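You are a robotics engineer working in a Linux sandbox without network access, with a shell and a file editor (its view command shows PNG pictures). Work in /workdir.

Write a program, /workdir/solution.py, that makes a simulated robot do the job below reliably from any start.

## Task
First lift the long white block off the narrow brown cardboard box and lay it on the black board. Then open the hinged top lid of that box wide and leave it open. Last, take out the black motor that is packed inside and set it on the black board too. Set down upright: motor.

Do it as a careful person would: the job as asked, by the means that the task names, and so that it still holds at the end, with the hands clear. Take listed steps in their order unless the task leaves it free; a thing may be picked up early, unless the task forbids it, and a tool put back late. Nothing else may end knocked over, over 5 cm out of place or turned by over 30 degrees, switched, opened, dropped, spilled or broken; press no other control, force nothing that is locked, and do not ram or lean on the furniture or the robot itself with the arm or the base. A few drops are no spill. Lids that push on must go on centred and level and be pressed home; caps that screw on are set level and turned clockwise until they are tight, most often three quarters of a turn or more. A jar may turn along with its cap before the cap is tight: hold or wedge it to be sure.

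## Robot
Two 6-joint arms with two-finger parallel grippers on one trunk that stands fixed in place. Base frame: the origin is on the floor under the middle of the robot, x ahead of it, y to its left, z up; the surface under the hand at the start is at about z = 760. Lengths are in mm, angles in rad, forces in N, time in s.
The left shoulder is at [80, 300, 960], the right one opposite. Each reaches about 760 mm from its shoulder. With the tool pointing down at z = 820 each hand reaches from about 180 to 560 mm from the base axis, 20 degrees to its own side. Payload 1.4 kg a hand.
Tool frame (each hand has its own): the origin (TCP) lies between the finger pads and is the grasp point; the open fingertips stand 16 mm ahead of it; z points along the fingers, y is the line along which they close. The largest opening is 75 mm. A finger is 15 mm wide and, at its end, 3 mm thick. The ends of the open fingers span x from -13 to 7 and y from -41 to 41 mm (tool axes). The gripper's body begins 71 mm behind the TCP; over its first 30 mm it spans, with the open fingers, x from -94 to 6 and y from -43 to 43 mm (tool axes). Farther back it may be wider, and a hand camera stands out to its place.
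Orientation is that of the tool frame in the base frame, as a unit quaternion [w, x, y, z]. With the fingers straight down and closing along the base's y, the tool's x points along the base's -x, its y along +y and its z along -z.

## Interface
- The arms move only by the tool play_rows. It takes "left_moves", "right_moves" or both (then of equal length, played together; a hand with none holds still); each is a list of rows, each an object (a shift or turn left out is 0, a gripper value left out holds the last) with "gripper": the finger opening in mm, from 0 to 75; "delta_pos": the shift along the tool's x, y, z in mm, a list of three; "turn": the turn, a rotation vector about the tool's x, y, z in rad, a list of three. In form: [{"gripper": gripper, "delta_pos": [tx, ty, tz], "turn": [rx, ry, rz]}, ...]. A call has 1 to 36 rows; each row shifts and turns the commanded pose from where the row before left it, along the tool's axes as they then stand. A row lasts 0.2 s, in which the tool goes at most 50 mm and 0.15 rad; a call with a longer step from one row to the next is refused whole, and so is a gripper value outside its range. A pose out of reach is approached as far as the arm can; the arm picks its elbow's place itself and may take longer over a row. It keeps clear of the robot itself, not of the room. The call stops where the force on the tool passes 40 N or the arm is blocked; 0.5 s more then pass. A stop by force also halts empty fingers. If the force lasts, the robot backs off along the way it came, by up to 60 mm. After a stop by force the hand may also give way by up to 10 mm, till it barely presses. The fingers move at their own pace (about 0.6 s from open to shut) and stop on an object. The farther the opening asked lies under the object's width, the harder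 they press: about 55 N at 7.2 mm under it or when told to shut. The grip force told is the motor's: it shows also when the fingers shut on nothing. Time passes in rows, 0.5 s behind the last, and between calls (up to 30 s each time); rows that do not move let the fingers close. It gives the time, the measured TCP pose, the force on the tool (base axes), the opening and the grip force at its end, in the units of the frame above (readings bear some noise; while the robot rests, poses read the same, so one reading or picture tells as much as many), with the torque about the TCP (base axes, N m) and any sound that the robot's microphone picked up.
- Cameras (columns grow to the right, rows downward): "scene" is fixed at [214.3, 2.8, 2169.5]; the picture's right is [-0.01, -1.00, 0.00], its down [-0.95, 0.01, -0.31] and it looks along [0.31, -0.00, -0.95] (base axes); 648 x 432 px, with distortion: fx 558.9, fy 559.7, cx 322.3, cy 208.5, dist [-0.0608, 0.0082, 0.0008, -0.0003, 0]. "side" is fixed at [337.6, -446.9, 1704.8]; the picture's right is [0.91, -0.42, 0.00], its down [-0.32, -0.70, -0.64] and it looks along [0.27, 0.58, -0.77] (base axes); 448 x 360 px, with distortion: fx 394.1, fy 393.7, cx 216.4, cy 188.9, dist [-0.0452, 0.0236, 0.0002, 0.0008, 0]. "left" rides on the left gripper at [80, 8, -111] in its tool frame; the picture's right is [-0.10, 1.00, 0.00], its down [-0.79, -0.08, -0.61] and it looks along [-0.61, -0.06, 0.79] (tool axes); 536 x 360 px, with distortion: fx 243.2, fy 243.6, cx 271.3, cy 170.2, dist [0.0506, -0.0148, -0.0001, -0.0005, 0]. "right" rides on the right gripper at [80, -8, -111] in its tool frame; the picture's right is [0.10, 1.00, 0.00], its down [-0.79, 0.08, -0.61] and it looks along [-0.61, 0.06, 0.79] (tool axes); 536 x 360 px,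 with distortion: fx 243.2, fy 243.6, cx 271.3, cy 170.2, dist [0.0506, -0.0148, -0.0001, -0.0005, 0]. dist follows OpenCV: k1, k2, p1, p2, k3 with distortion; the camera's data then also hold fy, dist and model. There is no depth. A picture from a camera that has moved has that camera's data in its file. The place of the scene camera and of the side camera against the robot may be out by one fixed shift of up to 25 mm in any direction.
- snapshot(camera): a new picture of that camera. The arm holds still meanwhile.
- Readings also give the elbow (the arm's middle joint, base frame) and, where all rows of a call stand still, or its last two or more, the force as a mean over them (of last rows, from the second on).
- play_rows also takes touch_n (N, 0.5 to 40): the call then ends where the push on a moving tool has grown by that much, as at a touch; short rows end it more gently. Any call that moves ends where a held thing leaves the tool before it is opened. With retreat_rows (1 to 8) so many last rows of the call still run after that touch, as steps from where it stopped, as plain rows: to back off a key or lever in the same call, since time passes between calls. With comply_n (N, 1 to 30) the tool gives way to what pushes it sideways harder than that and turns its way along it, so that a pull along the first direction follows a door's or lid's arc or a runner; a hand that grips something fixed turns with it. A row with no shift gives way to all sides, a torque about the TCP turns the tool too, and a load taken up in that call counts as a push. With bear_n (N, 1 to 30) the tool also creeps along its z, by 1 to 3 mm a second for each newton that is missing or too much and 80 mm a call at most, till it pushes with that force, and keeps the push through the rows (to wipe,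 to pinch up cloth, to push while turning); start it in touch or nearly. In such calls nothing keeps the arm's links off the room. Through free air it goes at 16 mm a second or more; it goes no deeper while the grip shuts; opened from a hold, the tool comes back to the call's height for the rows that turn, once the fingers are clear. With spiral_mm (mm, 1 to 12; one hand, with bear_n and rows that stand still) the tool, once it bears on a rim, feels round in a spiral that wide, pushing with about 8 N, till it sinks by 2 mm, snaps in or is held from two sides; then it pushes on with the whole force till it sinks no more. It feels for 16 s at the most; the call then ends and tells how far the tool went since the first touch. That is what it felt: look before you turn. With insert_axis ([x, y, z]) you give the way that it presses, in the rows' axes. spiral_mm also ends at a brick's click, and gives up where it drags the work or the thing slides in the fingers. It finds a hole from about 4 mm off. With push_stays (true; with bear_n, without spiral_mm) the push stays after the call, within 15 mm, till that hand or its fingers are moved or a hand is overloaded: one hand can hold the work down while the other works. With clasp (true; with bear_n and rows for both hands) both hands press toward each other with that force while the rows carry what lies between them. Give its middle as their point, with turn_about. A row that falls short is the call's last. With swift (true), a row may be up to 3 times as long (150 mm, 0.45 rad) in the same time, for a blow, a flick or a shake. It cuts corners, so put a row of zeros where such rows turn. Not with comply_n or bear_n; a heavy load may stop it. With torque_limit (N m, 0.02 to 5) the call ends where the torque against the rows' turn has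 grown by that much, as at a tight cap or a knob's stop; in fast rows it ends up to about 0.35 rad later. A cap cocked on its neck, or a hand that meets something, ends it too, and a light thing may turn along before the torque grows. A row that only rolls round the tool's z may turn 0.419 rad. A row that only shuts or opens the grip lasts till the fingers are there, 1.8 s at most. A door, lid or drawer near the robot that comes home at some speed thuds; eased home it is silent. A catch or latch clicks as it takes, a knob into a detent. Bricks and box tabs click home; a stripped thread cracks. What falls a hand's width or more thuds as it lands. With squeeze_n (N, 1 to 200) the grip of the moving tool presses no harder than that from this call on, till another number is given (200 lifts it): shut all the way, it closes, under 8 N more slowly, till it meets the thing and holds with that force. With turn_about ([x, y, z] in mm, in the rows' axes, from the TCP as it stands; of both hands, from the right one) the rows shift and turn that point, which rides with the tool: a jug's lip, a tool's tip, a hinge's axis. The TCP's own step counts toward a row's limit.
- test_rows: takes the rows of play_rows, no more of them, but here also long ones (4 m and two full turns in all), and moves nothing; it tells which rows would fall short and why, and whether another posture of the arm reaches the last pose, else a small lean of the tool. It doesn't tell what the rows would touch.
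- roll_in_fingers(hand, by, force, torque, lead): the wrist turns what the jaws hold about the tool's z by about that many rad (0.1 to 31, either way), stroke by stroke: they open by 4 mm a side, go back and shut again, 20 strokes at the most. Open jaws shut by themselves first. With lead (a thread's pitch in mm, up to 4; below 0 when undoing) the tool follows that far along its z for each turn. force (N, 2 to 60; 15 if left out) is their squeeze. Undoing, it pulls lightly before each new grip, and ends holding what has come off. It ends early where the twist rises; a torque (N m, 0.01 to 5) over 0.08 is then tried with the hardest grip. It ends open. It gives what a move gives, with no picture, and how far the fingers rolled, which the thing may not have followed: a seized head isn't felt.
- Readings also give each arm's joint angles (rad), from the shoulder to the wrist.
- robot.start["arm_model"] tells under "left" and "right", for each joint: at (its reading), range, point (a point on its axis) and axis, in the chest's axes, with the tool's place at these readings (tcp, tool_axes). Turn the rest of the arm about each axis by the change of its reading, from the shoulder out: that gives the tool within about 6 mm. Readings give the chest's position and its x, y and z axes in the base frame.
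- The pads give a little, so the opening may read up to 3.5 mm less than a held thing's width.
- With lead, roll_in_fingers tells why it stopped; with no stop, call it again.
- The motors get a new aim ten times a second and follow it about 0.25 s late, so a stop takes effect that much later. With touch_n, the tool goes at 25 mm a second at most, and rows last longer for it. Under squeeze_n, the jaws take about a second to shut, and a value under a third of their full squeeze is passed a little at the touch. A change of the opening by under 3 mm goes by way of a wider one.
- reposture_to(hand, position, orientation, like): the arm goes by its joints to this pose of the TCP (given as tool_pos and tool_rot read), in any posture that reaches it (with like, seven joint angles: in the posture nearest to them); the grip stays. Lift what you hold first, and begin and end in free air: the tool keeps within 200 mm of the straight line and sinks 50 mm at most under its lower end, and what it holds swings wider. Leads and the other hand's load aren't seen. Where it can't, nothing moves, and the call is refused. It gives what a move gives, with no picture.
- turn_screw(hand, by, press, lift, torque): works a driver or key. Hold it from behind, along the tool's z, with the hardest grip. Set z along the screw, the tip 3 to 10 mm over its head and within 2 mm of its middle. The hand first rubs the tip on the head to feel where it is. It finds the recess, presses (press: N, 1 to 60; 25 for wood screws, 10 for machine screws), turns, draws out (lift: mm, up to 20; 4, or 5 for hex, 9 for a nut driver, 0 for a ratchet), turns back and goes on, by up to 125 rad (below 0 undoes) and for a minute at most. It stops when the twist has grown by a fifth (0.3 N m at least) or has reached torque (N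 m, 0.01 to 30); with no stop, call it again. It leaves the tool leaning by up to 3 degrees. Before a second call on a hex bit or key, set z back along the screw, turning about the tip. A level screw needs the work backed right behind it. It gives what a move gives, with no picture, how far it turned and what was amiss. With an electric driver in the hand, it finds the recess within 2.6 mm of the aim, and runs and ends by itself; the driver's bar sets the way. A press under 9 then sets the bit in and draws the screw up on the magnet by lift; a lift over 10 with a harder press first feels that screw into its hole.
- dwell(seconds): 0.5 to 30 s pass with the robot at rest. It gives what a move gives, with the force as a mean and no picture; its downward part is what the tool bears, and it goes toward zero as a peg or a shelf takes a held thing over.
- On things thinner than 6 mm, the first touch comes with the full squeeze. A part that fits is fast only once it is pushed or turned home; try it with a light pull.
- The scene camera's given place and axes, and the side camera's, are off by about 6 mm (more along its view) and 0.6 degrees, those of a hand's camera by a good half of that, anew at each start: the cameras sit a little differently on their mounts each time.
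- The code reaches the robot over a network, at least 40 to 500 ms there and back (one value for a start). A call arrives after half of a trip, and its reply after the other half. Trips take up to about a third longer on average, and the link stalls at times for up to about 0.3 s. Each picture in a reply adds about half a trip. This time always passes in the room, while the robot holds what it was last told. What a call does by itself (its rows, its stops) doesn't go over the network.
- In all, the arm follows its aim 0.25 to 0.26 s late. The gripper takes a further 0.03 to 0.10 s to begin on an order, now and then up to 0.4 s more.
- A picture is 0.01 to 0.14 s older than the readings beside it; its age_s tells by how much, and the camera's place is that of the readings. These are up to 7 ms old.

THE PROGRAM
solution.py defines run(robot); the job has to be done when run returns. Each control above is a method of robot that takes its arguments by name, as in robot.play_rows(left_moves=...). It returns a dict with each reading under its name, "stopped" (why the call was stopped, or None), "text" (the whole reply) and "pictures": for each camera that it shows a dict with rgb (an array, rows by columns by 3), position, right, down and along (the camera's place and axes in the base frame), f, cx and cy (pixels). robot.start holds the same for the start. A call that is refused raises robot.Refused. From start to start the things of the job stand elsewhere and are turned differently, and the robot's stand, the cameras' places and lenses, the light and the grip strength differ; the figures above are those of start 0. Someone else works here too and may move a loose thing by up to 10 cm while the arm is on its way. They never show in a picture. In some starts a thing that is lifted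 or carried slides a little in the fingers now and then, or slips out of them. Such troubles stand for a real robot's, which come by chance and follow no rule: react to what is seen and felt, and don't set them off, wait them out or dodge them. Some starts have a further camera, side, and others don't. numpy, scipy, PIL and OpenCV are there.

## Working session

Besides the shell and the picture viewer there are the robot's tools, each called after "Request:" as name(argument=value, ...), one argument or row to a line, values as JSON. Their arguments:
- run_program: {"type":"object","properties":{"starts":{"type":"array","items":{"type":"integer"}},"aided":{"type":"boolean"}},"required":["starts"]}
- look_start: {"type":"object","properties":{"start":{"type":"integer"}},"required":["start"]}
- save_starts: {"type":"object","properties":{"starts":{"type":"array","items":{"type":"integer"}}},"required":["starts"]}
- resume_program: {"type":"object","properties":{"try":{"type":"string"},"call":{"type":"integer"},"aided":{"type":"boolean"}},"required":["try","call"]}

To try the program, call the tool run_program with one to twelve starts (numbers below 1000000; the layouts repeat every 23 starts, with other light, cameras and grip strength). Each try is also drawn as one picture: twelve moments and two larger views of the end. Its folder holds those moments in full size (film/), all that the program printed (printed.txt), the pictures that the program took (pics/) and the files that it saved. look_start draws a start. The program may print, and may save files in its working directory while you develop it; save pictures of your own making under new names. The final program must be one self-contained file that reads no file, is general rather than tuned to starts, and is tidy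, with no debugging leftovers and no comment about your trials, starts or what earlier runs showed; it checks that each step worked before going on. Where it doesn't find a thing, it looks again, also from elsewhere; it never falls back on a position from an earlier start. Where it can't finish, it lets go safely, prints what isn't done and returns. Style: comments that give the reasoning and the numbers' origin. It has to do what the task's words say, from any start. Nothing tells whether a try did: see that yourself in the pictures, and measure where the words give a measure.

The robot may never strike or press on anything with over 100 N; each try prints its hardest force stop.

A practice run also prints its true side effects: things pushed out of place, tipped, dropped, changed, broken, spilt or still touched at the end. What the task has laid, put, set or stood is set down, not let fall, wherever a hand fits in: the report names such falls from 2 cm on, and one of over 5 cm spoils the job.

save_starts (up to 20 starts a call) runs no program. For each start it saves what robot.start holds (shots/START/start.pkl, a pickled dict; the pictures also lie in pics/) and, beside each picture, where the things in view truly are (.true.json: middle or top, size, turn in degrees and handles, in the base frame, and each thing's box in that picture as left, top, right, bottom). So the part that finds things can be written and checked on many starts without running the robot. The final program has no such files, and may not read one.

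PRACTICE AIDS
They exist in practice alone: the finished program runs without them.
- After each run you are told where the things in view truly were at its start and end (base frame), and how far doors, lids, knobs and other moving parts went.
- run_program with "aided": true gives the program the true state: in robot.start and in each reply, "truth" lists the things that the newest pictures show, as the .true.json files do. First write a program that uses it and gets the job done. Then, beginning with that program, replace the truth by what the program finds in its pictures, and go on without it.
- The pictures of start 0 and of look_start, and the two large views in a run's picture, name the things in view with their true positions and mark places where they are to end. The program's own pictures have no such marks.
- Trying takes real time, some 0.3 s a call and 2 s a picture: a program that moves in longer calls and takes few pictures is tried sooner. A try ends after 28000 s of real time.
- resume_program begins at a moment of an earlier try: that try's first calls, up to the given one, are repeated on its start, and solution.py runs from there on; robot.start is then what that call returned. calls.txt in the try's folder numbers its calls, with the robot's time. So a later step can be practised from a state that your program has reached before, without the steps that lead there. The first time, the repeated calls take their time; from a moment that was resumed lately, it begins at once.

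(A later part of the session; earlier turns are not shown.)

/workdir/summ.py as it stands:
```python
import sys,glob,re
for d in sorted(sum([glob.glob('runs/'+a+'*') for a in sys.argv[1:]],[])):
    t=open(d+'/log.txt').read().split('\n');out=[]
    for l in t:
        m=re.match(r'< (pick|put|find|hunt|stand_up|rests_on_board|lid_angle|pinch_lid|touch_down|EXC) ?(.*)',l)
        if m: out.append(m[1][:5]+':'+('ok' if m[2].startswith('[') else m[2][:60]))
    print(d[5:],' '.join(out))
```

View /workdir/start0/pics/000_scene.png

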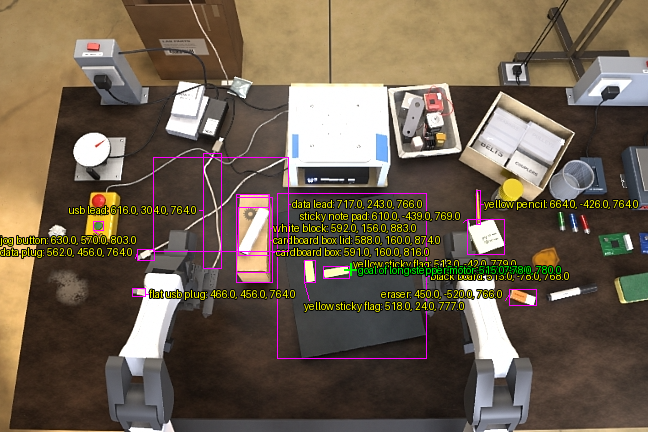

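Request:
run_program(
  starts=[40,41,42,43,44,45,46,47,48,49,50,51],
  aided=true,
)

```text
start 40: the program ran to its end; ended at 40 s after 33 calls; force stops 0; side effects: white block was dropped, not set down; white block was let fall 10 cm into its place; picture: runs/019_start40/film.png
truly, at the start (base frame, mm): white block middle [623.0, 152.0, 883.0]; black board middle [584.0, -76.0, 768.0], turned -92.0 degrees; cardboard box lid middle [588.0, 160.0, 874.0], turned to -0.0 degrees (shut 0.0, open 150.0); yellow sticky flag middle [524.0, -318.0, 760.0], turned 138.0 degrees; flat usb plug middle [466.0, 456.0, 764.0], turned -5.0 degrees; small screwdriver middle [563.0, -394.0, 767.0], turned -53.0 degrees; usb lead middle [616.0, 304.0, 764.0]; cardboard box middle [591.0, 160.0, 816.0], turned 90.0 degrees; eraser middle [450.0, -520.0, 766.0], turned -110.0 degrees; data plug middle [562.0, 456.0, 764.0], turned 30.0 degrees; driver bit middle [629.0, -398.0, 763.0], turned -88.0 degrees; sticky note pad middle [610.0, -439.0, 769.0], turned -70.0 degrees; yellow sticky flag middle [485.0, -52.0, 777.0], turned 85.0 degrees; yellow sticky flag middle [549.0, -69.0, 779.0], turned 178.0 degrees; yellow pencil middle [664.0, -426.0, 764.0], turned -92.0 degrees; data lead middle [717.0, 243.0, 766.0]
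truly, at the end (base frame, mm): white block middle [477.0, 25.0, 785.0]; black board middle [584.0, -76.0, 768.0], turned -92.0 degrees; cardboard box lid middle [588.0, 160.0, 874.0], turned to -0.0 degrees (shut 0.0, open 150.0); cardboard box middle [591.0, 160.0, 816.0], turned 90.0 degrees; eraser middle [450.0, -520.0, 766.0], turned -110.0 degrees; marker pen middle [460.0, -650.0, 769.0], turned -78.0 degrees; yellow sticky flag middle [485.0, -52.0, 777.0], turned 85.0 degrees; usb lead middle [616.0, 304.0, 764.0]; yellow sticky flag middle [549.0, -69.0, 779.0], turned 178.0 degrees; yellow sticky flag middle [524.0, -318.0, 760.0], turned 138.0 degrees; small screwdriver middle [563.0, -394.0, 767.0], turned -53.0 degrees; data lead middle [717.0, 243.0, 766.0]; sticky note pad middle [610.0, -439.0, 769.0], turned -70.0 degrees; driver bit middle [629.0, -398.0, 763.0], turned -88.0 degrees; flat usb plug middle [466.0, 456.0, 764.0], turned -5.0 degrees; yellow jar lid middle [711.0, -494.0, 844.0], turned -90.0 degrees
truly, parts that move: cardboard box lid turns from 0 (shut) to 150 (open) degrees: -0 at the start, -0 to -0 on the way, -0 at the end; jog button slides from 0 (shut) to 3 (open) mm: -0 at the start, -0 to -0 on the way, -0 at the end; red stop knob slides from 0 (shut) to 7 (open) mm: 0 at the start, 0 to 0 on the way, 0 at the end; self test button slides from 0 (shut) to 2 (open) mm: -0 at the start, -0 to -0 on the way, -0 at the end; control box power switch turns from -9 (shut) to 9 (open) degrees: 9 at the start, 9 to 9 on the way, 9 at the end; home button slides from 0 (shut) to 2 (open) mm: -0 at the start, -0 to -0 on the way, -0 at the end; clear button slides from 0 (shut) to 2 (open) mm: -0 at the start, -0 to -0 on the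 way, -0 at the end
Not done: the block was not found

start 41: the program ran to its end; ended at 166 s after 141 calls; force stops 0; side effects: none; picture: runs/019_start41/film.png
truly, at the start (base frame, mm): white block middle [564.0, 228.0, 883.0]; black board middle [473.0, -71.0, 768.0], turned 175.0 degrees; cardboard box lid middle [588.0, 210.0, 874.0], turned to -0.0 degrees (shut 0.0, open 150.0); yellow sticky flag middle [524.0, -268.0, 760.0], turned 138.0 degrees; eraser middle [450.0, -470.0, 766.0], turned -110.0 degrees; small screwdriver middle [563.0, -344.0, 767.0], turned -53.0 degrees; cardboard box middle [591.0, 210.0, 816.0], turned 90.0 degrees; flat usb plug middle [466.0, 506.0, 764.0], turned -5.0 degrees; usb lead middle [616.0, 354.0, 764.0]; sticky note pad middle [610.0, -389.0, 769.0], turned -70.0 degrees; driver bit middle [629.0, -348.0, 763.0], turned -88.0 degrees; data plug middle [562.0, 506.0, 764.0], turned 30.0 degrees; yellow pencil middle [664.0, -376.0, 764.0], turned -92.0 degrees; yellow sticky flag middle [483.0, -37.0, 779.0], turned 86.0 degrees; yellow sticky flag middle [502.0, 27.0, 777.0], turned -7.0 degrees; marker pen middle [460.0, -600.0, 769.0], turned -78.0 degrees
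truly, at the end (base frame, mm): white block middle [441.0, -131.0, 785.0]; black board middle [473.0, -71.0, 768.0], turned 175.0 degrees; cardboard box lid middle [769.0, 213.0, 927.0], turned to 148.5 degrees (shut 0.0, open 150.0); long stepper motor middle [396.0, 21.0, 810.0], turned 84.0 degrees; yellow sticky flag middle [483.0, -37.0, 779.0], turned 86.0 degrees; yellow sticky flag middle [502.0, 27.0, 777.0], turned -7.0 degrees; eraser middle [450.0, -470.0, 766.0], turned -110.0 degrees; marker pen middle [460.0, -600.0, 769.0], turned -78.0 degrees; cardboard box middle [584.0, 213.0, 816.0], turned 90.0 degrees; sponge middle [470.0, -770.0, 776.0]; sticky note pad middle [610.0, -389.0, 769.0], turned -70.0 degrees; yellow sticky flag middle [524.0, -268.0, 760.0], turned 138.0 degrees; small screwdriver middle [563.0, -344.0, 767.0], turned -53.0 degrees; aa battery middle [650.0, -598.0, 767.0], turned 0.0 degrees; aa battery middle [646.0, -632.0, 767.0], turned 5.0 degrees; yellow jar lid middle [711.0, -444.0, 844.0], turned -90.0 degrees
truly, parts that move: cardboard box lid turns from 0 (shut) to 150 (open) degrees: -0 at the start, -0 to 148.5 on the way, 148.5 at the end; jog button slides from 0 (shut) to 3 (open) mm: -0 at the start, -0 to -0 on the way, -0 at the end; red stop knob slides from 0 (shut) to 7 (open) mm: 0 at the start, 0 to 0 on the way, 0 at the end; self test button slides from 0 (shut) to 2 (open) mm: -0 at the start, -0 to -0 on the way, -0 at the end; home button slides from 0 (shut) to 2 (open) mm: -0 at the start, -0 to -0 on the way, -0 at the end; clear button slides from 0 (shut) to 2 (open) mm: -0 at the start, -0 to -0 on the way, -0 at the end; control box power switch turns from -9 (shut) to 9 (open) degrees: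 9 at the start, 9 to 9 on the way, 9 at the end

start 42: the program ran to its end; ended at 43 s after 31 calls; force stops 0; side effects: white block was dropped, not set down; white block was let fall 12 cm into its place; picture: runs/019_start42/film.png
truly, at the start (base frame, mm): white block middle [604.0, 214.0, 883.0]; black board middle [584.0, -26.0, 768.0], turned -92.0 degrees; cardboard box lid middle [588.0, 210.0, 874.0], turned to -0.0 degrees (shut 0.0, open 150.0); yellow sticky flag middle [524.0, -268.0, 760.0], turned 138.0 degrees; eraser middle [450.0, -470.0, 766.0], turned -110.0 degrees; small screwdriver middle [563.0, -344.0, 767.0], turned -53.0 degrees; cardboard box middle [591.0, 210.0, 816.0], turned 90.0 degrees; flat usb plug middle [466.0, 506.0, 764.0], turned -5.0 degrees; usb lead middle [616.0, 354.0, 764.0]; sticky note pad middle [610.0, -389.0, 769.0], turned -70.0 degrees; driver bit middle [629.0, -348.0, 763.0], turned -88.0 degrees; data plug middle [562.0, 506.0, 764.0], turned 30.0 degrees; yellow pencil middle [664.0, -376.0, 764.0], turned -92.0 degrees; yellow sticky flag middle [485.0, -2.0, 777.0], turned 85.0 degrees; marker pen middle [460.0, -600.0, 769.0], turned -78.0 degrees; yellow sticky flag middle [549.0, -19.0, 779.0], turned 178.0 degrees
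truly, at the end (base frame, mm): white block middle [537.0, 145.0, 785.0]; black board middle [584.0, -26.0, 768.0], turned -92.0 degrees; cardboard box lid middle [588.0, 210.0, 874.0], turned to -0.0 degrees (shut 0.0, open 150.0); cardboard box middle [591.0, 210.0, 816.0], turned 90.0 degrees; eraser middle [450.0, -470.0, 766.0], turned -110.0 degrees; marker pen middle [460.0, -600.0, 769.0], turned -78.0 degrees; usb lead middle [616.0, 354.0, 764.0]; yellow sticky flag middle [485.0, -2.0, 777.0], turned 85.0 degrees; yellow sticky flag middle [549.0, -19.0, 779.0], turned 178.0 degrees; data lead middle [717.0, 293.0, 766.0]; sponge middle [470.0, -770.0, 776.0]; flat usb plug middle [466.0, 506.0, 764.0], turned -5.0 degrees; sticky note pad middle [610.0, -389.0, 769.0], turned -70.0 degrees; small screwdriver middle [563.0, -344.0, 767.0], turned -53.0 degrees; data plug middle [562.0, 506.0, 764.0], turned 30.0 degrees; yellow sticky flag middle [524.0, -268.0, 760.0], turned 138.0 degrees
truly, parts that move: cardboard box lid turns from 0 (shut) to 150 (open) degrees: -0 at the start, -0 to -0 on the way, -0 at the end; jog button slides from 0 (shut) to 3 (open) mm: -0 at the start, -0 to -0 on the way, -0 at the end; red stop knob slides from 0 (shut) to 7 (open) mm: 0 at the start, 0 to 0 on the way, 0 at the end; self test button slides from 0 (shut) to 2 (open) mm: -0 at the start, -0 to -0 on the way, -0 at the end; clear button slides from 0 (shut) to 2 (open) mm: -0 at the start, -0 to -0 on the way, -0 at the end; control box power switch turns from -9 (shut) to 9 (open) degrees: 9 at the start, 9 to 9 on the way, 9 at the end
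Not done: the block was not found

start 43: the program ran to its end; ended at 159 s after 136 calls; force stops 0; side effects: none; picture: runs/019_start43/film.png
truly, at the start (base frame, mm): white block middle [613.0, 160.0, 883.0]; black board middle [547.0, -113.0, 768.0], turned 179.0 degrees; cardboard box lid middle [588.0, 160.0, 874.0], turned to -0.0 degrees (shut 0.0, open 150.0); yellow sticky flag middle [524.0, -318.0, 760.0], turned 138.0 degrees; flat usb plug middle [466.0, 456.0, 764.0], turned -5.0 degrees; small screwdriver middle [563.0, -394.0, 767.0], turned -53.0 degrees; usb lead middle [616.0, 304.0, 764.0]; cardboard box middle [591.0, 160.0, 816.0], turned 90.0 degrees; eraser middle [450.0, -520.0, 766.0], turned -110.0 degrees; data plug middle [562.0, 456.0, 764.0], turned 30.0 degrees; driver bit middle [629.0, -398.0, 763.0], turned -88.0 degrees; sticky note pad middle [610.0, -439.0, 769.0], turned -70.0 degrees; yellow sticky flag middle [554.0, -78.0, 779.0], turned 90.0 degrees; yellow pencil middle [664.0, -426.0, 764.0], turned -92.0 degrees; data lead middle [717.0, 243.0, 766.0]; yellow sticky flag middle [569.0, -14.0, 777.0], turned -3.0 degrees
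truly, at the end (base frame, mm): white block middle [473.0, -131.0, 785.0]; black board middle [547.0, -113.0, 768.0], turned 179.0 degrees; cardboard box lid middle [759.0, 161.0, 929.0], turned to 147.5 degrees (shut 0.0, open 150.0); long stepper motor middle [458.0, -18.0, 810.0], turned 83.0 degrees; cardboard box middle [576.0, 163.0, 816.0], turned 89.0 degrees; eraser middle [450.0, -520.0, 766.0], turned -110.0 degrees; marker pen middle [460.0, -650.0, 769.0], turned -78.0 degrees; yellow sticky flag middle [569.0, -14.0, 777.0], turned -3.0 degrees; usb lead middle [616.0, 304.0, 764.0]; yellow sticky flag middle [554.0, -78.0, 779.0], turned 90.0 degrees; yellow sticky flag middle [524.0, -318.0, 760.0], turned 138.0 degrees; small screwdriver middle [563.0, -394.0, 767.0], turned -53.0 degrees; sticky note pad middle [610.0, -439.0, 769.0], turned -70.0 degrees; data lead middle [717.0, 243.0, 766.0]; flat usb plug middle [466.0, 456.0, 764.0], turned -5.0 degrees; driver bit middle [629.0, -398.0, 763.0], turned -88.0 degrees
truly, parts that move: cardboard box lid turns from 0 (shut) to 150 (open) degrees: -0 at the start, -0 to 147.5 on the way, 147.5 at the end; jog button slides from 0 (shut) to 3 (open) mm: -0 at the start, -0 to -0 on the way, -0 at the end; red stop knob slides from 0 (shut) to 7 (open) mm: 0 at the start, 0 to 0 on the way, 0 at the end; self test button slides from 0 (shut) to 2 (open) mm: -0 at the start, -0 to -0 on the way, -0 at the end; home button slides from 0 (shut) to 2 (open) mm: -0 at the start, -0 to -0 on the way, -0 at the end; control box power switch turns from -9 (shut) to 9 (open) degrees: 9 at the start, 9 to 9 on the way, 9 at the end; clear button slides from 0 (shut) to 2 (open) mm: -0 at the start, -0 to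 -0 on the way, -0 at the end
Not done: the motor was not found

start 44: the program ran to its end; ended at 154 s after 137 calls; force stops 0; side effects: none; picture: runs/019_start44/film.png
truly, at the start (base frame, mm): white block middle [613.0, 160.0, 883.0]; black board middle [493.0, -116.0, 769.0], turned -98.0 degrees; cardboard box lid middle [588.0, 160.0, 874.0], turned to -0.0 degrees (shut 0.0, open 150.0); yellow sticky flag middle [524.0, -318.0, 760.0], turned 138.0 degrees; flat usb plug middle [466.0, 456.0, 764.0], turned -5.0 degrees; yellow sticky flag middle [460.0, -105.0, 779.0], turned 172.0 degrees; small screwdriver middle [563.0, -394.0, 767.0], turned -53.0 degrees; yellow sticky flag middle [397.0, -81.0, 777.0], turned 79.0 degrees; usb lead middle [616.0, 304.0, 764.0]; cardboard box middle [591.0, 160.0, 816.0], turned 90.0 degrees; eraser middle [450.0, -520.0, 766.0], turned -110.0 degrees; data plug middle [562.0, 456.0, 764.0], turned 30.0 degrees; driver bit middle [629.0, -398.0, 763.0], turned -88.0 degrees; sticky note pad middle [610.0, -439.0, 769.0], turned -70.0 degrees; yellow pencil middle [664.0, -426.0, 764.0], turned -92.0 degrees; data lead middle [717.0, 243.0, 766.0]
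truly, at the end (base frame, mm): white block middle [547.0, -13.0, 785.0]; black board middle [493.0, -116.0, 769.0], turned -98.0 degrees; cardboard box lid middle [771.0, 159.0, 932.0], turned to 145.4 degrees (shut 0.0, open 150.0); long stepper motor middle [441.0, 9.0, 811.0], turned 95.0 degrees; yellow sticky flag middle [397.0, -81.0, 777.0], turned 79.0 degrees; yellow sticky flag middle [460.0, -105.0, 779.0], turned 172.0 degrees; eraser middle [450.0, -520.0, 766.0], turned -110.0 degrees; cardboard box middle [590.0, 159.0, 816.0], turned 90.0 degrees; marker pen middle [460.0, -650.0, 769.0], turned -78.0 degrees; yellow sticky flag middle [524.0, -318.0, 760.0], turned 138.0 degrees; small screwdriver middle [563.0, -394.0, 767.0], turned -53.0 degrees; sticky note pad middle [610.0, -439.0, 769.0], turned -70.0 degrees; driver bit middle [629.0, -398.0, 763.0], turned -88.0 degrees; control box power switch middle [752.0, -86.0, 796.0], turned to 9.0 degrees (shut -9.0, open 9.0); yellow jar lid middle [711.0, -494.0, 844.0], turned -90.0 degrees; yellow pencil middle [664.0, -426.0, 764.0], turned -92.0 degrees
truly, parts that move: cardboard box lid turns from 0 (shut) to 150 (open) degrees: -0 at the start, -0 to 145.4 on the way, 145.4 at the end; jog button slides from 0 (shut) to 3 (open) mm: -0 at the start, -0 to -0 on the way, -0 at the end; red stop knob slides from 0 (shut) to 7 (open) mm: 0 at the start, 0 to 0 on the way, 0 at the end; self test button slides from 0 (shut) to 2 (open) mm: -0 at the start, -0 to -0 on the way, -0 at the end; home button slides from 0 (shut) to 2 (open) mm: -0 at the start, -0 to -0 on the way, -0 at the end; control box power switch turns from -9 (shut) to 9 (open) degrees: 9 at the start, 9 to 9 on the way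, 9 at the end; clear button slides from 0 (shut) to 2 (open) mm: -0 at the start, -0 to -0 on the way, -0 at the end

start 45: the program ran to its end; ended at 211 s after 165 calls; force stops 0; side effects: none; picture: runs/019_start45/film.png
truly, at the start (base frame, mm): white block middle [622.0, 146.0, 883.0]; black board middle [507.0, -84.0, 768.0], turned -1.0 degrees; cardboard box lid middle [588.0, 160.0, 874.0], turned to -0.0 degrees (shut 0.0, open 150.0); yellow sticky flag middle [524.0, -318.0, 760.0], turned 138.0 degrees; yellow sticky flag middle [484.0, -183.0, 777.0], turned 176.0 degrees; flat usb plug middle [466.0, 456.0, 764.0], turned -5.0 degrees; yellow sticky flag middle [500.0, -119.0, 779.0], turned -91.0 degrees; small screwdriver middle [563.0, -394.0, 767.0], turned -53.0 degrees; usb lead middle [616.0, 304.0, 764.0]; cardboard box middle [591.0, 160.0, 816.0], turned 90.0 degrees; eraser middle [450.0, -520.0, 766.0], turned -110.0 degrees; data plug middle [562.0, 456.0, 764.0], turned 30.0 degrees; driver bit middle [629.0, -398.0, 763.0], turned -88.0 degrees; sticky note pad middle [610.0, -439.0, 769.0], turned -70.0 degrees; yellow pencil middle [664.0, -426.0, 764.0], turned -92.0 degrees; data lead middle [717.0, 243.0, 766.0]
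truly, at the end (base frame, mm): white block middle [588.0, -13.0, 785.0]; black board middle [507.0, -84.0, 768.0], turned -1.0 degrees; cardboard box lid middle [762.0, 186.0, 941.0], turned to 138.4 degrees (shut 0.0, open 150.0); long stepper motor middle [469.0, 2.0, 810.0], turned 92.0 degrees; yellow sticky flag middle [500.0, -119.0, 779.0], turned -91.0 degrees; eraser middle [450.0, -520.0, 766.0], turned -110.0 degrees; yellow sticky flag middle [484.0, -183.0, 777.0], turned 176.0 degrees; cardboard box middle [589.0, 170.0, 816.0], turned 95.0 degrees; marker pen middle [460.0, -650.0, 769.0], turned -78.0 degrees; yellow sticky flag middle [524.0, -318.0, 760.0], turned 138.0 degrees; small screwdriver middle [563.0, -394.0, 767.0], turned -53.0 degrees; sticky note pad middle [610.0, -439.0, 769.0], turned -70.0 degrees; control box power switch middle [752.0, -86.0, 796.0], turned to 9.0 degrees (shut -9.0, open 9.0); driver bit middle [629.0, -398.0, 763.0], turned -88.0 degrees; usb lead middle [616.0, 304.0, 764.0]; yellow jar lid middle [711.0, -494.0, 844.0], turned -90.0 degrees
truly, parts that move: cardboard box lid turns from 0 (shut) to 150 (open) degrees: -0 at the start, -0 to 138.4 on the way, 138.4 at the end; jog button slides from 0 (shut) to 3 (open) mm: -0 at the start, -0 to -0 on the way, -0 at the end; red stop knob slides from 0 (shut) to 7 (open) mm: 0 at the start, 0 to 0 on the way, 0 at the end; control box power switch turns from -9 (shut) to 9 (open) degrees: 9 at the start, 9 to 9 on the way, 9 at the end; self test button slides from 0 (shut) to 2 (open) mm: -0 at the start, -0 to -0 on the way, -0 at the end; home button slides from 0 (shut) to 2 (open) mm: -0 at the start, -0 to -0 on the way, -0 at the end; clear button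 slides from 0 (shut) to 2 (open) mm: -0 at the start, -0 to -0 on the way, -0 at the end

start 46: the program ran to its end; ended at 145 s after 121 calls; force stops 0; side effects: none; picture: runs/019_start46/film.png
truly, at the start (base frame, mm): white block middle [592.0, 156.0, 883.0]; black board middle [515.0, -78.0, 768.0], turned -170.0 degrees; cardboard box lid middle [588.0, 160.0, 874.0], turned to -0.0 degrees (shut 0.0, open 150.0); yellow sticky flag middle [524.0, -318.0, 760.0], turned 138.0 degrees; flat usb plug middle [466.0, 456.0, 764.0], turned -5.0 degrees; small screwdriver middle [563.0, -394.0, 767.0], turned -53.0 degrees; usb lead middle [616.0, 304.0, 764.0]; cardboard box middle [591.0, 160.0, 816.0], turned 90.0 degrees; eraser middle [450.0, -520.0, 766.0], turned -110.0 degrees; data plug middle [562.0, 456.0, 764.0], turned 30.0 degrees; driver bit middle [629.0, -398.0, 763.0], turned -88.0 degrees; sticky note pad middle [610.0, -439.0, 769.0], turned -70.0 degrees; yellow sticky flag middle [513.0, -42.0, 779.0], turned 101.0 degrees; yellow pencil middle [664.0, -426.0, 764.0], turned -92.0 degrees; yellow sticky flag middle [518.0, 24.0, 777.0], turned 8.0 degrees; data lead middle [717.0, 243.0, 766.0]
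truly, at the end (base frame, mm): white block middle [460.0, -140.0, 785.0]; black board middle [515.0, -78.0, 768.0], turned -170.0 degrees; cardboard box lid middle [768.0, 160.0, 931.0], turned to 146.2 degrees (shut 0.0, open 150.0); long stepper motor middle [409.0, -12.0, 810.0], turned 86.0 degrees; yellow sticky flag middle [513.0, -42.0, 779.0], turned 101.0 degrees; yellow sticky flag middle [518.0, 24.0, 777.0], turned 8.0 degrees; eraser middle [450.0, -520.0, 766.0], turned -110.0 degrees; marker pen middle [460.0, -650.0, 769.0], turned -78.0 degrees; cardboard box middle [586.0, 161.0, 816.0], turned 90.0 degrees; yellow sticky flag middle [524.0, -318.0, 760.0], turned 138.0 degrees; small screwdriver middle [563.0, -394.0, 767.0], turned -53.0 degrees; sticky note pad middle [610.0, -439.0, 769.0], turned -70.0 degrees; driver bit middle [629.0, -398.0, 763.0], turned -88.0 degrees; sponge middle [470.0, -820.0, 776.0]; yellow jar lid middle [711.0, -494.0, 844.0], turned -90.0 degrees; yellow pencil middle [664.0, -426.0, 764.0], turned -92.0 degrees
truly, parts that move: cardboard box lid turns from 0 (shut) to 150 (open) degrees: -0 at the start, -0 to 146.2 on the way, 146.2 at the end; jog button slides from 0 (shut) to 3 (open) mm: -0 at the start, -0 to -0 on the way, -0 at the end; red stop knob slides from 0 (shut) to 7 (open) mm: 0 at the start, 0 to 0 on the way, 0 at the end; self test button slides from 0 (shut) to 2 (open) mm: -0 at the start, -0 to -0 on the way, -0 at the end; control box power switch turns from -9 (shut) to 9 (open) degrees: 9 at the start, 9 to 9 on the way, 9 at the end; clear button slides from 0 (shut) to 2 (open) mm: -0 at the start, -0 to -0 on the way, -0 at the end; home button slides from 0 (shut) to 2 (open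) mm: -0 at the start, -0 to -0 on the way, -0 at the end

start 47: the program ran to its end; ended at 148 s after 127 calls; force stops 0; side effects: none; picture: runs/019_start47/film.png
truly, at the start (base frame, mm): white block middle [613.0, 160.0, 883.0]; black board middle [492.0, -98.0, 768.0], turned -96.0 degrees; cardboard box lid middle [588.0, 160.0, 874.0], turned to -0.0 degrees (shut 0.0, open 150.0); yellow sticky flag middle [524.0, -318.0, 760.0], turned 138.0 degrees; flat usb plug middle [466.0, 456.0, 764.0], turned -5.0 degrees; small screwdriver middle [563.0, -394.0, 767.0], turned -53.0 degrees; yellow sticky flag middle [459.0, -87.0, 779.0], turned 174.0 degrees; usb lead middle [616.0, 304.0, 764.0]; cardboard box middle [591.0, 160.0, 816.0], turned 90.0 degrees; eraser middle [450.0, -520.0, 766.0], turned -110.0 degrees; data plug middle [562.0, 456.0, 764.0], turned 30.0 degrees; yellow sticky flag middle [395.0, -66.0, 777.0], turned 81.0 degrees; driver bit middle [629.0, -398.0, 763.0], turned -88.0 degrees; sticky note pad middle [610.0, -439.0, 769.0], turned -70.0 degrees; yellow pencil middle [664.0, -426.0, 764.0], turned -92.0 degrees; data lead middle [717.0, 243.0, 766.0]
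truly, at the end (base frame, mm): white block middle [562.0, 3.0, 785.0]; black board middle [492.0, -98.0, 768.0], turned -96.0 degrees; cardboard box lid middle [774.0, 159.0, 927.0], turned to 148.6 degrees (shut 0.0, open 150.0); long stepper motor middle [449.0, 25.0, 810.0], turned 83.0 degrees; yellow sticky flag middle [395.0, -66.0, 777.0], turned 81.0 degrees; yellow sticky flag middle [459.0, -87.0, 779.0], turned 174.0 degrees; eraser middle [450.0, -520.0, 766.0], turned -110.0 degrees; cardboard box middle [589.0, 160.0, 816.0], turned 90.0 degrees; marker pen middle [460.0, -650.0, 769.0], turned -78.0 degrees; yellow sticky flag middle [524.0, -318.0, 760.0], turned 138.0 degrees; small screwdriver middle [563.0, -394.0, 767.0], turned -53.0 degrees; sticky note pad middle [610.0, -439.0, 769.0], turned -70.0 degrees; driver bit middle [629.0, -398.0, 763.0], turned -88.0 degrees; usb lead middle [616.0, 304.0, 764.0]; control box power switch middle [752.0, -86.0, 796.0], turned to 9.0 degrees (shut -9.0, open 9.0); yellow jar lid middle [711.0, -494.0, 844.0], turned -90.0 degrees
truly, parts that move: cardboard box lid turns from 0 (shut) to 150 (open) degrees: -0 at the start, -0 to 148.6 on the way, 148.6 at the end; jog button slides from 0 (shut) to 3 (open) mm: -0 at the start, -0 to -0 on the way, -0 at the end; red stop knob slides from 0 (shut) to 7 (open) mm: 0 at the start, 0 to 0 on the way, 0 at the end; self test button slides from 0 (shut) to 2 (open) mm: -0 at the start, -0 to -0 on the way, -0 at the end; control box power switch turns from -9 (shut) to 9 (open) degrees: 9 at the start, 9 to 9 on the way, 9 at the end; home button slides from 0 (shut) to 2 (open) mm: -0 at the start, -0 to -0 on the way, -0 at the end; clear button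 slides from 0 (shut) to 2 (open) mm: -0 at the start, -0 to -0 on the way, -0 at the end

start 48: the program ran to its end; ended at 178 s after 118 calls; force stops 0; side effects: none; picture: runs/019_start48/film.png
truly, at the start (base frame, mm): white block middle [617.0, 151.0, 883.0]; black board middle [584.0, -76.0, 768.0], turned -92.0 degrees; cardboard box lid middle [588.0, 160.0, 874.0], turned to -0.0 degrees (shut 0.0, open 150.0); yellow sticky flag middle [524.0, -318.0, 760.0], turned 138.0 degrees; flat usb plug middle [466.0, 456.0, 764.0], turned -5.0 degrees; small screwdriver middle [563.0, -394.0, 767.0], turned -53.0 degrees; usb lead middle [616.0, 304.0, 764.0]; data plug middle [562.0, 456.0, 764.0], turned 30.0 degrees; cardboard box middle [591.0, 160.0, 816.0], turned 90.0 degrees; eraser middle [450.0, -520.0, 766.0], turned -110.0 degrees; sticky note pad middle [610.0, -439.0, 769.0], turned -70.0 degrees; yellow sticky flag middle [485.0, -52.0, 777.0], turned 85.0 degrees; yellow sticky flag middle [549.0, -69.0, 779.0], turned 178.0 degrees; yellow pencil middle [664.0, -426.0, 764.0], turned -92.0 degrees; data lead middle [717.0, 243.0, 766.0]; jog button middle [630.0, 570.0, 803.0], slid to -0.0 (shut 0.0, open 3.0)
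truly, at the end (base frame, mm): white block middle [606.0, 27.0, 785.0]; black board middle [584.0, -77.0, 768.0], turned -92.0 degrees; cardboard box lid middle [773.0, 169.0, 925.0], turned to 150.0 degrees (shut 0.0, open 150.0); long stepper motor middle [505.0, 30.0, 810.0], turned 89.0 degrees; yellow sticky flag middle [485.0, -52.0, 777.0], turned 85.0 degrees; yellow sticky flag middle [549.0, -69.0, 779.0], turned 178.0 degrees; cardboard box middle [588.0, 166.0, 816.0], turned 91.0 degrees; eraser middle [450.0, -520.0, 766.0], turned -110.0 degrees; marker pen middle [460.0, -650.0, 769.0], turned -78.0 degrees; control box power switch middle [752.0, -86.0, 796.0], turned to 9.0 degrees (shut -9.0, open 9.0); yellow sticky flag middle [524.0, -318.0, 760.0], turned 138.0 degrees; small screwdriver middle [563.0, -394.0, 767.0], turned -53.0 degrees; sticky note pad middle [610.0, -439.0, 769.0], turned -70.0 degrees; usb lead middle [616.0, 304.0, 764.0]; data lead middle [717.0, 243.0, 766.0]; driver bit middle [629.0, -398.0, 763.0], turned -88.0 degrees
truly, parts that move: cardboard box lid turns from 0 (shut) to 150 (open) degrees: -0 at the start, -0 to 150 on the way, 150 at the end; jog button slides from 0 (shut) to 3 (open) mm: -0 at the start, -0 to -0 on the way, -0 at the end; red stop knob slides from 0 (shut) to 7 (open) mm: 0 at the start, 0 to 0 on the way, 0 at the end; self test button slides from 0 (shut) to 2 (open) mm: -0 at the start, -0 to -0 on the way, -0 at the end; control box power switch turns from -9 (shut) to 9 (open) degrees: 9 at the start, 9 to 9 on the way, 9 at the end; home button slides from 0 (shut) to 2 (open) mm: -0 at the start, -0 to -0 on the way, -0 at the end; clear button slides from 0 (shut) to 2 (open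) mm: -0 at the start, -0 to -0 on the way, -0 at the end

start 49: the program ran to its end; ended at 174 s after 123 calls; force stops 0; side effects: none; picture: runs/019_start49/film.png
truly, at the start (base frame, mm): white block middle [579.0, 170.0, 883.0]; black board middle [492.0, -97.0, 768.0], turned -3.0 degrees; cardboard box lid middle [588.0, 160.0, 874.0], turned to -0.0 degrees (shut 0.0, open 150.0); yellow sticky flag middle [465.0, -195.0, 777.0], turned 174.0 degrees; yellow sticky flag middle [524.0, -318.0, 760.0], turned 138.0 degrees; flat usb plug middle [466.0, 456.0, 764.0], turned -5.0 degrees; yellow sticky flag middle [483.0, -131.0, 779.0], turned -93.0 degrees; small screwdriver middle [563.0, -394.0, 767.0], turned -53.0 degrees; usb lead middle [616.0, 304.0, 764.0]; eraser middle [450.0, -520.0, 766.0], turned -110.0 degrees; cardboard box middle [591.0, 160.0, 816.0], turned 90.0 degrees; data plug middle [562.0, 456.0, 764.0], turned 30.0 degrees; yellow pencil middle [664.0, -426.0, 764.0], turned -92.0 degrees; data lead middle [717.0, 243.0, 766.0]; jog button middle [630.0, 570.0, 803.0], slid to -0.0 (shut 0.0, open 3.0); yellow jar lid middle [711.0, -494.0, 844.0], turned -90.0 degrees
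truly, at the end (base frame, mm): white block middle [534.0, -28.0, 785.0]; black board middle [492.0, -97.0, 768.0], turned -3.0 degrees; cardboard box lid middle [764.0, 159.0, 955.0], turned to 127.5 degrees (shut 0.0, open 150.0); long stepper motor middle [417.0, -10.0, 810.0], turned 86.0 degrees; yellow sticky flag middle [483.0, -131.0, 779.0], turned -93.0 degrees; eraser middle [450.0, -520.0, 766.0], turned -110.0 degrees; yellow sticky flag middle [465.0, -195.0, 777.0], turned 174.0 degrees; marker pen middle [460.0, -650.0, 769.0], turned -78.0 degrees; cardboard box middle [604.0, 159.0, 816.0], turned 90.0 degrees; yellow sticky flag middle [524.0, -318.0, 760.0], turned 138.0 degrees; sticky note pad middle [610.0, -439.0, 769.0], turned -70.0 degrees; small screwdriver middle [563.0, -394.0, 767.0], turned -53.0 degrees; driver bit middle [629.0, -398.0, 763.0], turned -88.0 degrees; sponge middle [470.0, -820.0, 776.0]; yellow jar lid middle [711.0, -494.0, 844.0], turned -90.0 degrees; yellow pencil middle [664.0, -426.0, 764.0], turned -92.0 degrees
truly, parts that move: cardboard box lid turns from 0 (shut) to 150 (open) degrees: -0 at the start, -0 to 127.5 on the way, 127.5 at the end; jog button slides from 0 (shut) to 3 (open) mm: -0 at the start, -0 to -0 on the way, -0 at the end; red stop knob slides from 0 (shut) to 7 (open) mm: 0 at the start, 0 to 0 on the way, 0 at the end; control box power switch turns from -9 (shut) to 9 (open) degrees: 9 at the start, 9 to 9 on the way, 9 at the end; self test button slides from 0 (shut) to 2 (open) mm: -0 at the start, -0 to -0 on the way, -0 at the end; home button slides from 0 (shut) to 2 (open) mm: -0 at the start, -0 to -0 on the way, -0 at the end; clear button slides from 0 (shut) to 2 (open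) mm: -0 at the start, -0 to -0 on the way, -0 at the end

start 50: the program ran to its end; ended at 164 s after 152 calls; force stops 0; side effects: none; picture: runs/019_start50/film.png
truly, at the start (base frame, mm): white block middle [586.0, 191.0, 883.0]; black board middle [503.0, -85.0, 769.0], turned -17.0 degrees; cardboard box lid middle [588.0, 210.0, 874.0], turned to -0.0 degrees (shut 0.0, open 150.0); yellow sticky flag middle [453.0, -174.0, 777.0], turned 160.0 degrees; yellow sticky flag middle [524.0, -268.0, 760.0], turned 138.0 degrees; eraser middle [450.0, -470.0, 766.0], turned -110.0 degrees; small screwdriver middle [563.0, -344.0, 767.0], turned -53.0 degrees; yellow sticky flag middle [487.0, -115.0, 779.0], turned -107.0 degrees; cardboard box middle [591.0, 210.0, 816.0], turned 90.0 degrees; flat usb plug middle [466.0, 506.0, 764.0], turned -5.0 degrees; usb lead middle [616.0, 354.0, 764.0]; sticky note pad middle [610.0, -389.0, 769.0], turned -70.0 degrees; driver bit middle [629.0, -348.0, 763.0], turned -88.0 degrees; data plug middle [562.0, 506.0, 764.0], turned 30.0 degrees; yellow pencil middle [664.0, -376.0, 764.0], turned -92.0 degrees; marker pen middle [460.0, -600.0, 769.0], turned -78.0 degrees
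truly, at the end (base frame, mm): white block middle [526.0, -31.0, 785.0]; black board middle [503.0, -85.0, 769.0], turned -17.0 degrees; cardboard box lid middle [770.0, 214.0, 925.0], turned to 150.0 degrees (shut 0.0, open 150.0); long stepper motor middle [426.0, 23.0, 811.0], turned 88.0 degrees; yellow sticky flag middle [487.0, -115.0, 779.0], turned -107.0 degrees; eraser middle [450.0, -470.0, 766.0], turned -110.0 degrees; yellow sticky flag middle [453.0, -174.0, 777.0], turned 160.0 degrees; marker pen middle [460.0, -600.0, 769.0], turned -78.0 degrees; cardboard box middle [584.0, 214.0, 816.0], turned 90.0 degrees; sponge middle [470.0, -770.0, 776.0]; sticky note pad middle [610.0, -389.0, 769.0], turned -70.0 degrees; small screwdriver middle [563.0, -344.0, 767.0], turned -53.0 degrees; yellow sticky flag middle [524.0, -268.0, 760.0], turned 138.0 degrees; aa battery middle [650.0, -598.0, 767.0], turned 0.0 degrees; driver bit middle [629.0, -348.0, 763.0], turned -88.0 degrees; yellow jar lid middle [711.0, -444.0, 844.0], turned -90.0 degrees
truly, parts that move: cardboard box lid turns from 0 (shut) to 150 (open) degrees: -0 at the start, -0 to 150 on the way, 150 at the end; jog button slides from 0 (shut) to 3 (open) mm: -0 at the start, -0 to -0 on the way, -0 at the end; red stop knob slides from 0 (shut) to 7 (open) mm: 0 at the start, 0 to 0 on the way, 0 at the end; self test button slides from 0 (shut) to 2 (open) mm: -0 at the start, -0 to -0 on the way, -0 at the end; home button slides from 0 (shut) to 2 (open) mm: -0 at the start, -0 to -0 on the way, -0 at the end; clear button slides from 0 (shut) to 2 (open) mm: -0 at the start, -0 to -0 on the way, -0 at the end; control box power switch turns from -9 (shut) to 9 (open) degrees: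 9 at the start, 9 to 9 on the way, 9 at the end

start 51: the program ran to its end; ended at 136 s after 128 calls; force stops 0; side effects: none; picture: runs/019_start51/film.png
truly, at the start (base frame, mm): white block middle [582.0, 208.0, 883.0]; black board middle [584.0, -26.0, 768.0], turned -92.0 degrees; cardboard box lid middle [588.0, 210.0, 874.0], turned to -0.0 degrees (shut 0.0, open 150.0); yellow sticky flag middle [524.0, -268.0, 760.0], turned 138.0 degrees; eraser middle [450.0, -470.0, 766.0], turned -110.0 degrees; small screwdriver middle [563.0, -344.0, 767.0], turned -53.0 degrees; cardboard box middle [591.0, 210.0, 816.0], turned 90.0 degrees; flat usb plug middle [466.0, 506.0, 764.0], turned -5.0 degrees; usb lead middle [616.0, 354.0, 764.0]; sticky note pad middle [610.0, -389.0, 769.0], turned -70.0 degrees; driver bit middle [629.0, -348.0, 763.0], turned -88.0 degrees; data plug middle [562.0, 506.0, 764.0], turned 30.0 degrees; yellow pencil middle [664.0, -376.0, 764.0], turned -92.0 degrees; marker pen middle [460.0, -600.0, 769.0], turned -78.0 degrees; yellow sticky flag middle [485.0, -2.0, 777.0], turned 85.0 degrees; yellow sticky flag middle [549.0, -19.0, 779.0], turned 178.0 degrees
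truly, at the end (base frame, mm): white block middle [601.0, 66.0, 785.0]; black board middle [584.0, -27.0, 768.0], turned -92.0 degrees; cardboard box lid middle [766.0, 209.0, 936.0], turned to 142.3 degrees (shut 0.0, open 150.0); long stepper motor middle [501.0, 81.0, 810.0], turned 87.0 degrees; yellow sticky flag middle [485.0, -2.0, 777.0], turned 85.0 degrees; yellow sticky flag middle [549.0, -19.0, 779.0], turned 178.0 degrees; cardboard box middle [588.0, 208.0, 816.0], turned 90.0 degrees; eraser middle [450.0, -470.0, 766.0], turned -110.0 degrees; marker pen middle [460.0, -600.0, 769.0], turned -78.0 degrees; control box power switch middle [752.0, -36.0, 796.0], turned to 9.0 degrees (shut -9.0, open 9.0); usb lead middle [616.0, 354.0, 764.0]; data lead middle [717.0, 293.0, 766.0]; sponge middle [470.0, -770.0, 776.0]; sticky note pad middle [610.0, -389.0, 769.0], turned -70.0 degrees; small screwdriver middle [563.0, -344.0, 767.0], turned -53.0 degrees; yellow sticky flag middle [524.0, -268.0, 760.0], turned 138.0 degrees
truly, parts that move: cardboard box lid turns from 0 (shut) to 150 (open) degrees: -0 at the start, -0 to 142.3 on the way, 142.3 at the end; jog button slides from 0 (shut) to 3 (open) mm: -0 at the start, -0 to -0 on the way, -0 at the end; red stop knob slides from 0 (shut) to 7 (open) mm: 0 at the start, 0 to 0 on the way, 0 at the end; self test button slides from 0 (shut) to 2 (open) mm: -0 at the start, -0 to -0 on the way, -0 at the end; home button slides from 0 (shut) to 2 (open) mm: -0 at the start, -0 to -0 on the way, -0 at the end; clear button slides from 0 (shut) to 2 (open) mm: -0 at the start, -0 to -0 on the way, -0 at the end; control box power switch turns from -9 (shut) to 9 (open) degrees: 9 at the start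, 9 to 9 on the way, 9 at the end
```

```bash
cd /workdir && python3 summ.py 019; tail -32 runs/019_start40/log.txt | cut -c1-230; echo; tail -26 runs/019_start42/log.txt | cut -c1-230
```

```text
019_start40 find:ok pick:ok put:None EXC:find Unfinished('the block was not found') EXC:transfer Unfinished('the block was not found')
019_start41 find:ok pick:ok touch:True put:ok rests:True pinch:True lid_a:0 pinch:True lid_a:28 lid_a:145 find:ok pick:ok touch:True put:ok rests:True
019_start42 find:ok pick:ok put:None EXC:find Unfinished('the block was not found') EXC:transfer Unfinished('the block was not found')
019_start43 find:ok pick:ok touch:True put:ok rests:True pinch:True lid_a:0 pinch:True lid_a:28 lid_a:145 find:ok pick:ok put:None EXC:find Unfinished('the motor was not found') EXC:transfer Unfinished('the motor was not found')
019_start44 find:ok pick:ok touch:True put:ok rests:True pinch:True lid_a:28 lid_a:140 find:ok pick:ok touch:True put:ok rests:True
019_start45 find:ok pick:None find:ok pick:None find:ok pick:None find:ok pick:None find:ok pick:None find:ok pick:ok touch:True put:ok rests:True pinch:True lid_a:28 lid_a:135 find:ok pick:ok touch:True put:ok rests:True
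019_start46 find:ok pick:ok touch:True put:ok rests:True pinch:True lid_a:28 lid_a:145 find:ok pick:ok touch:True put:ok rests:True
019_start47 find:ok pick:ok touch:True put:ok rests:True pinch:True lid_a:28 lid_a:145 find:ok pick:ok touch:True put:ok rests:True
019_start48 find:ok pick:ok touch:True put:ok rests:True pinch:True lid_a:28 lid_a:150 find:ok pick:ok touch:True put:ok rests:True
019_start49 find:ok pick:ok touch:True put:ok rests:True pinch:True lid_a:28 lid_a:130 find:ok pick:ok touch:True put:ok rests:True
019_start50 find:ok pick:ok touch:True put:ok rests:True pinch:True lid_a:28 lid_a:150 find:ok pick:ok put:None find:ok pick:ok touch:True put:ok rests:True
019_start51 find:ok pick:ok touch:True put:ok rests:True pinch:True lid_a:28 lid_a:140 find:ok pick:ok touch:True put:ok rests:True
     fit ['BLOCK_SIDES']  [622.9 156.9 869.8   5.8] [-0.1 -0. ] 1.00 43
   t25 mv 1 tip [599.7 155.8 893.8] aim [598.1 154.4 893.8] lean 32 bend 31 F [3 0 1] op 49.8  
  view 8 block [623,152,883] top 891 | board [584,-76] -92 | lid -0 | box [591,160,816] 90 0
     fit ['SHUT_BOX']  [590.5 164.1 754.3  -0. ] [ 0.3 -0.1] 0.91 43
     fit ['BLOCK_SIDES']  [622.3 156.2 870.1   5.7] [-0.1  0. ] 1.00 43
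   t26 mv 1 tip [598.  154.2 892. ] aim [597.5 153.7 894.1] lean 32 bend 32 F [ 3 -1  2] op 49.8  
  view 9 block [623,152,883] top 891 | board [584,-76] -92 | lid -0 | box [591,160,816] 90 0
     fit ['SHUT_BOX']  [590.5 164.1 754.2   0. ] [-0.1 -0. ] 0.90 42
     fit ['BLOCK_SIDES']  [622.  156.2 870.2   5.9] [-0.1  0.1] 1.00 43
   t27 mv 2 tip [595.1 155.  873.8] aim [597.1 153.7 879.2] lean 31 bend 37 F [14 -4  2] op 49.8  
   t28 mv 1 tip [594.7 154.4 872.2] aim [595.1 155.  872.6] lean 31 bend 37 F [ 5 -2  2] op 49.8  
   t28 mv 1 tip [594.8 154.4 872.2] aim [594.7 154.4 874.2] lean 31 bend 37 F [1 0 0] op 49.8  
  view 10 block [623,152,883] top 891 | board [584,-76] -92 | lid -0 | box [591,160,816] 90 0
     fit ['SHUT_BOX']  [590.3 164.4 754.4   0. ] [-0.3  0.1] 0.82 38
     fit ['BLOCK_SIDES']  [621.3 156.3 870.6   5.8] [-0.  0.] 0.98 43
   t31 grip 1 tip [594.4 155.  873.7] aim None lean 31 bend 37 F [ 5 -2  0] op 22.9  
< pick [621.3 156.3 870.6   5.8]
> put block
> choose_spot block
< choose_spot [587.7  19.3 773.9  -1.7]
   t32 mv 2 tip [595.1 154.7 893.6] aim [594.8 154.6 894. ] lean 32 bend 32 F [-5  2 -2] op 22.9  
   t36 mv 8 tip [535.7  21.5 902.3] aim [535.1  21.1 894. ] lean 32 bend 29 F [ 6 -3  3] op 1.6 stopped in row 8 (left hand): the held thing left the tool; the commanded pose is now the measured one 
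< put None
   t37 grip 1 tip [535.8  22.6 902. ] aim None lean 32 bend 29 F [0 0 0] op 49.6  
   t39 mv 5 tip [499.9  24.4 950.8] aim [499.8  22.6 962. ] lean 31 bend 30 F [-6  5 -5] op 49.6  
> find block
   t40 mv 4 tip [473.5 161.1 991.7] aim [475.3 164.4 989.4] lean 16 bend 29 F [ 5 -2  0] op 74.9  
  view 11 block [477,25,785] top 793 | board [584,-76] -92 | lid -0 | box [591,160,816] 90 0
     fit ['SHUT_BOX']  [592.4 165.8 758.6   0.4] [-0.4  0.7] 0.97 108
     fit ['BLOCK_SIDES'] W [546.4 130.1 873.6 -17.2] [0. 0.] 0.14 43
< EXC find Unfinished('the block was not found')
< EXC transfer Unfinished('the block was not found')

  view 8 block [604,214,883] top 891 | board [584,-26] -92 | lid -0 | box [591,210,816] 90 0
     fit ['SHUT_BOX']  [593.  209.8 776.4   0.6] [ 0.1 -0.3] 0.62 53
     fit ['BLOCK_SIDES']  [604.  211.4 891.7 -23.1] [0.1 0.1] 0.88 43
   t29 mv 2 tip [577.8 220.9 897.2] aim [581.  221.2 900.7] lean 27 bend 60 F [8 0 2] op 50.0  
   t30 mv 1 tip [577.  221.  895.1] aim [577.8 220.9 895.4] lean 27 bend 60 F [4 1 1] op 50.0  
   t30 mv 1 tip [576.9 221.1 895. ] aim [577.  221.  897.1] lean 27 bend 60 F [3 1 0] op 50.0  
  view 9 block [604,214,883] top 891 | board [584,-26] -92 | lid -0 | box [591,210,816] 90 0
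     fit ['SHUT_BOX']  [592.4 210.2 776.7   0.7] [ 0.1 -0.1] 0.60 62
     fit ['BLOCK_SIDES']  [603.7 211.  891.8 -23. ] [0.1 0.1] 0.84 43
   t34 grip 1 tip [577.  221.3 893.6] aim None lean 27 bend 61 F [ 6 -1  0] op 22.6  
< pick [603.7 211.  891.8 -23. ]
> put block
> choose_spot block
< choose_spot [595.4  71.9 791.9   0.6]
   t35 mv 3 tip [575.7 221.4 913.7] aim [576.9 221.1 917.6] lean 27 bend 56 F [-2  0 -2] op 22.5  
   t38 mv 8 tip [579.8  70.8 935.4] aim [575.4  70.4 917.6] lean 29 bend 28 F [-12   5  -3] op 3.3 stopped in row 8 (left hand): the held thing left the tool; the commanded pose is now the measured one 
< put None
   t39 grip 1 tip [580.3  70.1 937.8] aim None lean 29 bend 27 F [-5  2 -2] op 50.5  
   t41 mv 6 tip [535.6  69.6 989.7] aim [532.3  70.1 997.8] lean 29 bend 32 F [ 5 -2  2] op 50.5  
> find block
   t42 mv 4 tip [ 472.9  209.6 1013.5] aim [ 478.   208.5 1011.4] lean 16 bend 48 F [ 9 -4  4] op 74.8  
  view 10 block [537,145,785] top 793 | board [584,-26] -92 | lid -0 | box [591,210,816] 90 0
     fit ['SHUT_BOX']  [594.1 205.9 772.    1.8] [-0.9 -0.6] 0.96 108
     fit ['BLOCK_SIDES'] W [676.  141.2 887.  -16.1] [0. 0.] 0.47 43
< EXC find Unfinished('the block was not found')
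< EXC transfer Unfinished('the block was not found')
```

```bash
cd /workdir && ls runs/019_start40 runs/019_start40/film; cat runs/019_start40/calls.txt | tail -12; grep -n "left the tool" runs/0{12,13,14,15,16,17,18,19}*/log.txt | cut -c1-200
```

```text
runs/019_start40:
calls.txt
film
film.png
log.txt
ov001.jpg
ov002_left.jpg
ov003_left.jpg
ov004_left.jpg
ov005_left.jpg
ov006_left.jpg
ov007_left.jpg
ov008_left.jpg
ov009_left.jpg
ov010_left.jpg
ov011_left.jpg
pics
printed.txt
solution.py
view003.pkl
view004.pkl
view005.pkl
view006.pkl
view007.pkl
view008.pkl
view009.pkl
view010.pkl
view011.pkl

runs/019_start40/film:
00_0s.png
01_2s.png
02_2s.png
03_10s.png
04_16s.png
05_16s.png
06_23s.png
07_23s.png
08_28s.png
09_36s.png
10_36s.png
11_40s.png
22 25.7 s snapshot
23 26.8 s play_rows
24 27.6 s play_rows
25 28.4 s play_rows
26 28.4 s snapshot
27 31.2 s play_rows
28 32.4 s play_rows
29 35.7 s play_rows
30 36.9 s play_rows
31 38.8 s play_rows
32 40.2 s play_rows
33 40.3 s snapshot
runs/017_start10/log.txt:87:   t78 mv 4 tip [516.5 161.5 898.5] aim [517.4 160.2 902.2] lean 22 bend 57 F [0 0 0] op 51.5 stopped in row 4 (left hand): the held thing left the tool; the commanded pose
runs/017_start10/log.txt:125:   t111 mv 5 tip [507.8 163.  884.9] aim [510.6 162.3 902.2] lean 22 bend 63 F [-1  0  0] op 60.6 stopped in row 5 (left hand): the held thing left the tool; the commanded
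runs/019_start40/log.txt:57:   t36 mv 8 tip [535.7  21.5 902.3] aim [535.1  21.1 894. ] lean 32 bend 29 F [ 6 -3  3] op 1.6 stopped in row 8 (left hand): the held thing left the tool; the commanded po
runs/019_start42/log.txt:53:   t38 mv 8 tip [579.8  70.8 935.4] aim [575.4  70.4 917.6] lean 29 bend 28 F [-12   5  -3] op 3.3 stopped in row 8 (left hand): the held thing left the tool; the commanded
runs/019_start43/log.txt:236:   t154 mv 6 tip [473.5 -41.9 885.5] aim [463.5 -35.4 862.9] lean 26 bend 38 F [1 0 0] op 0.0 stopped in row 6 (left hand): the held thing left the tool; the commanded pos
runs/019_start50/log.txt:191:   t122 mv 12 tip [569.5 215.3 922.1] aim [569.1 212.7 954.8] lean 21 bend 40 F [2 0 1] op 0.3 stopped in row 12 (left hand): the held thing left the tool; the commanded pgrep: runs/016*/log.txt: No such file or directory
```

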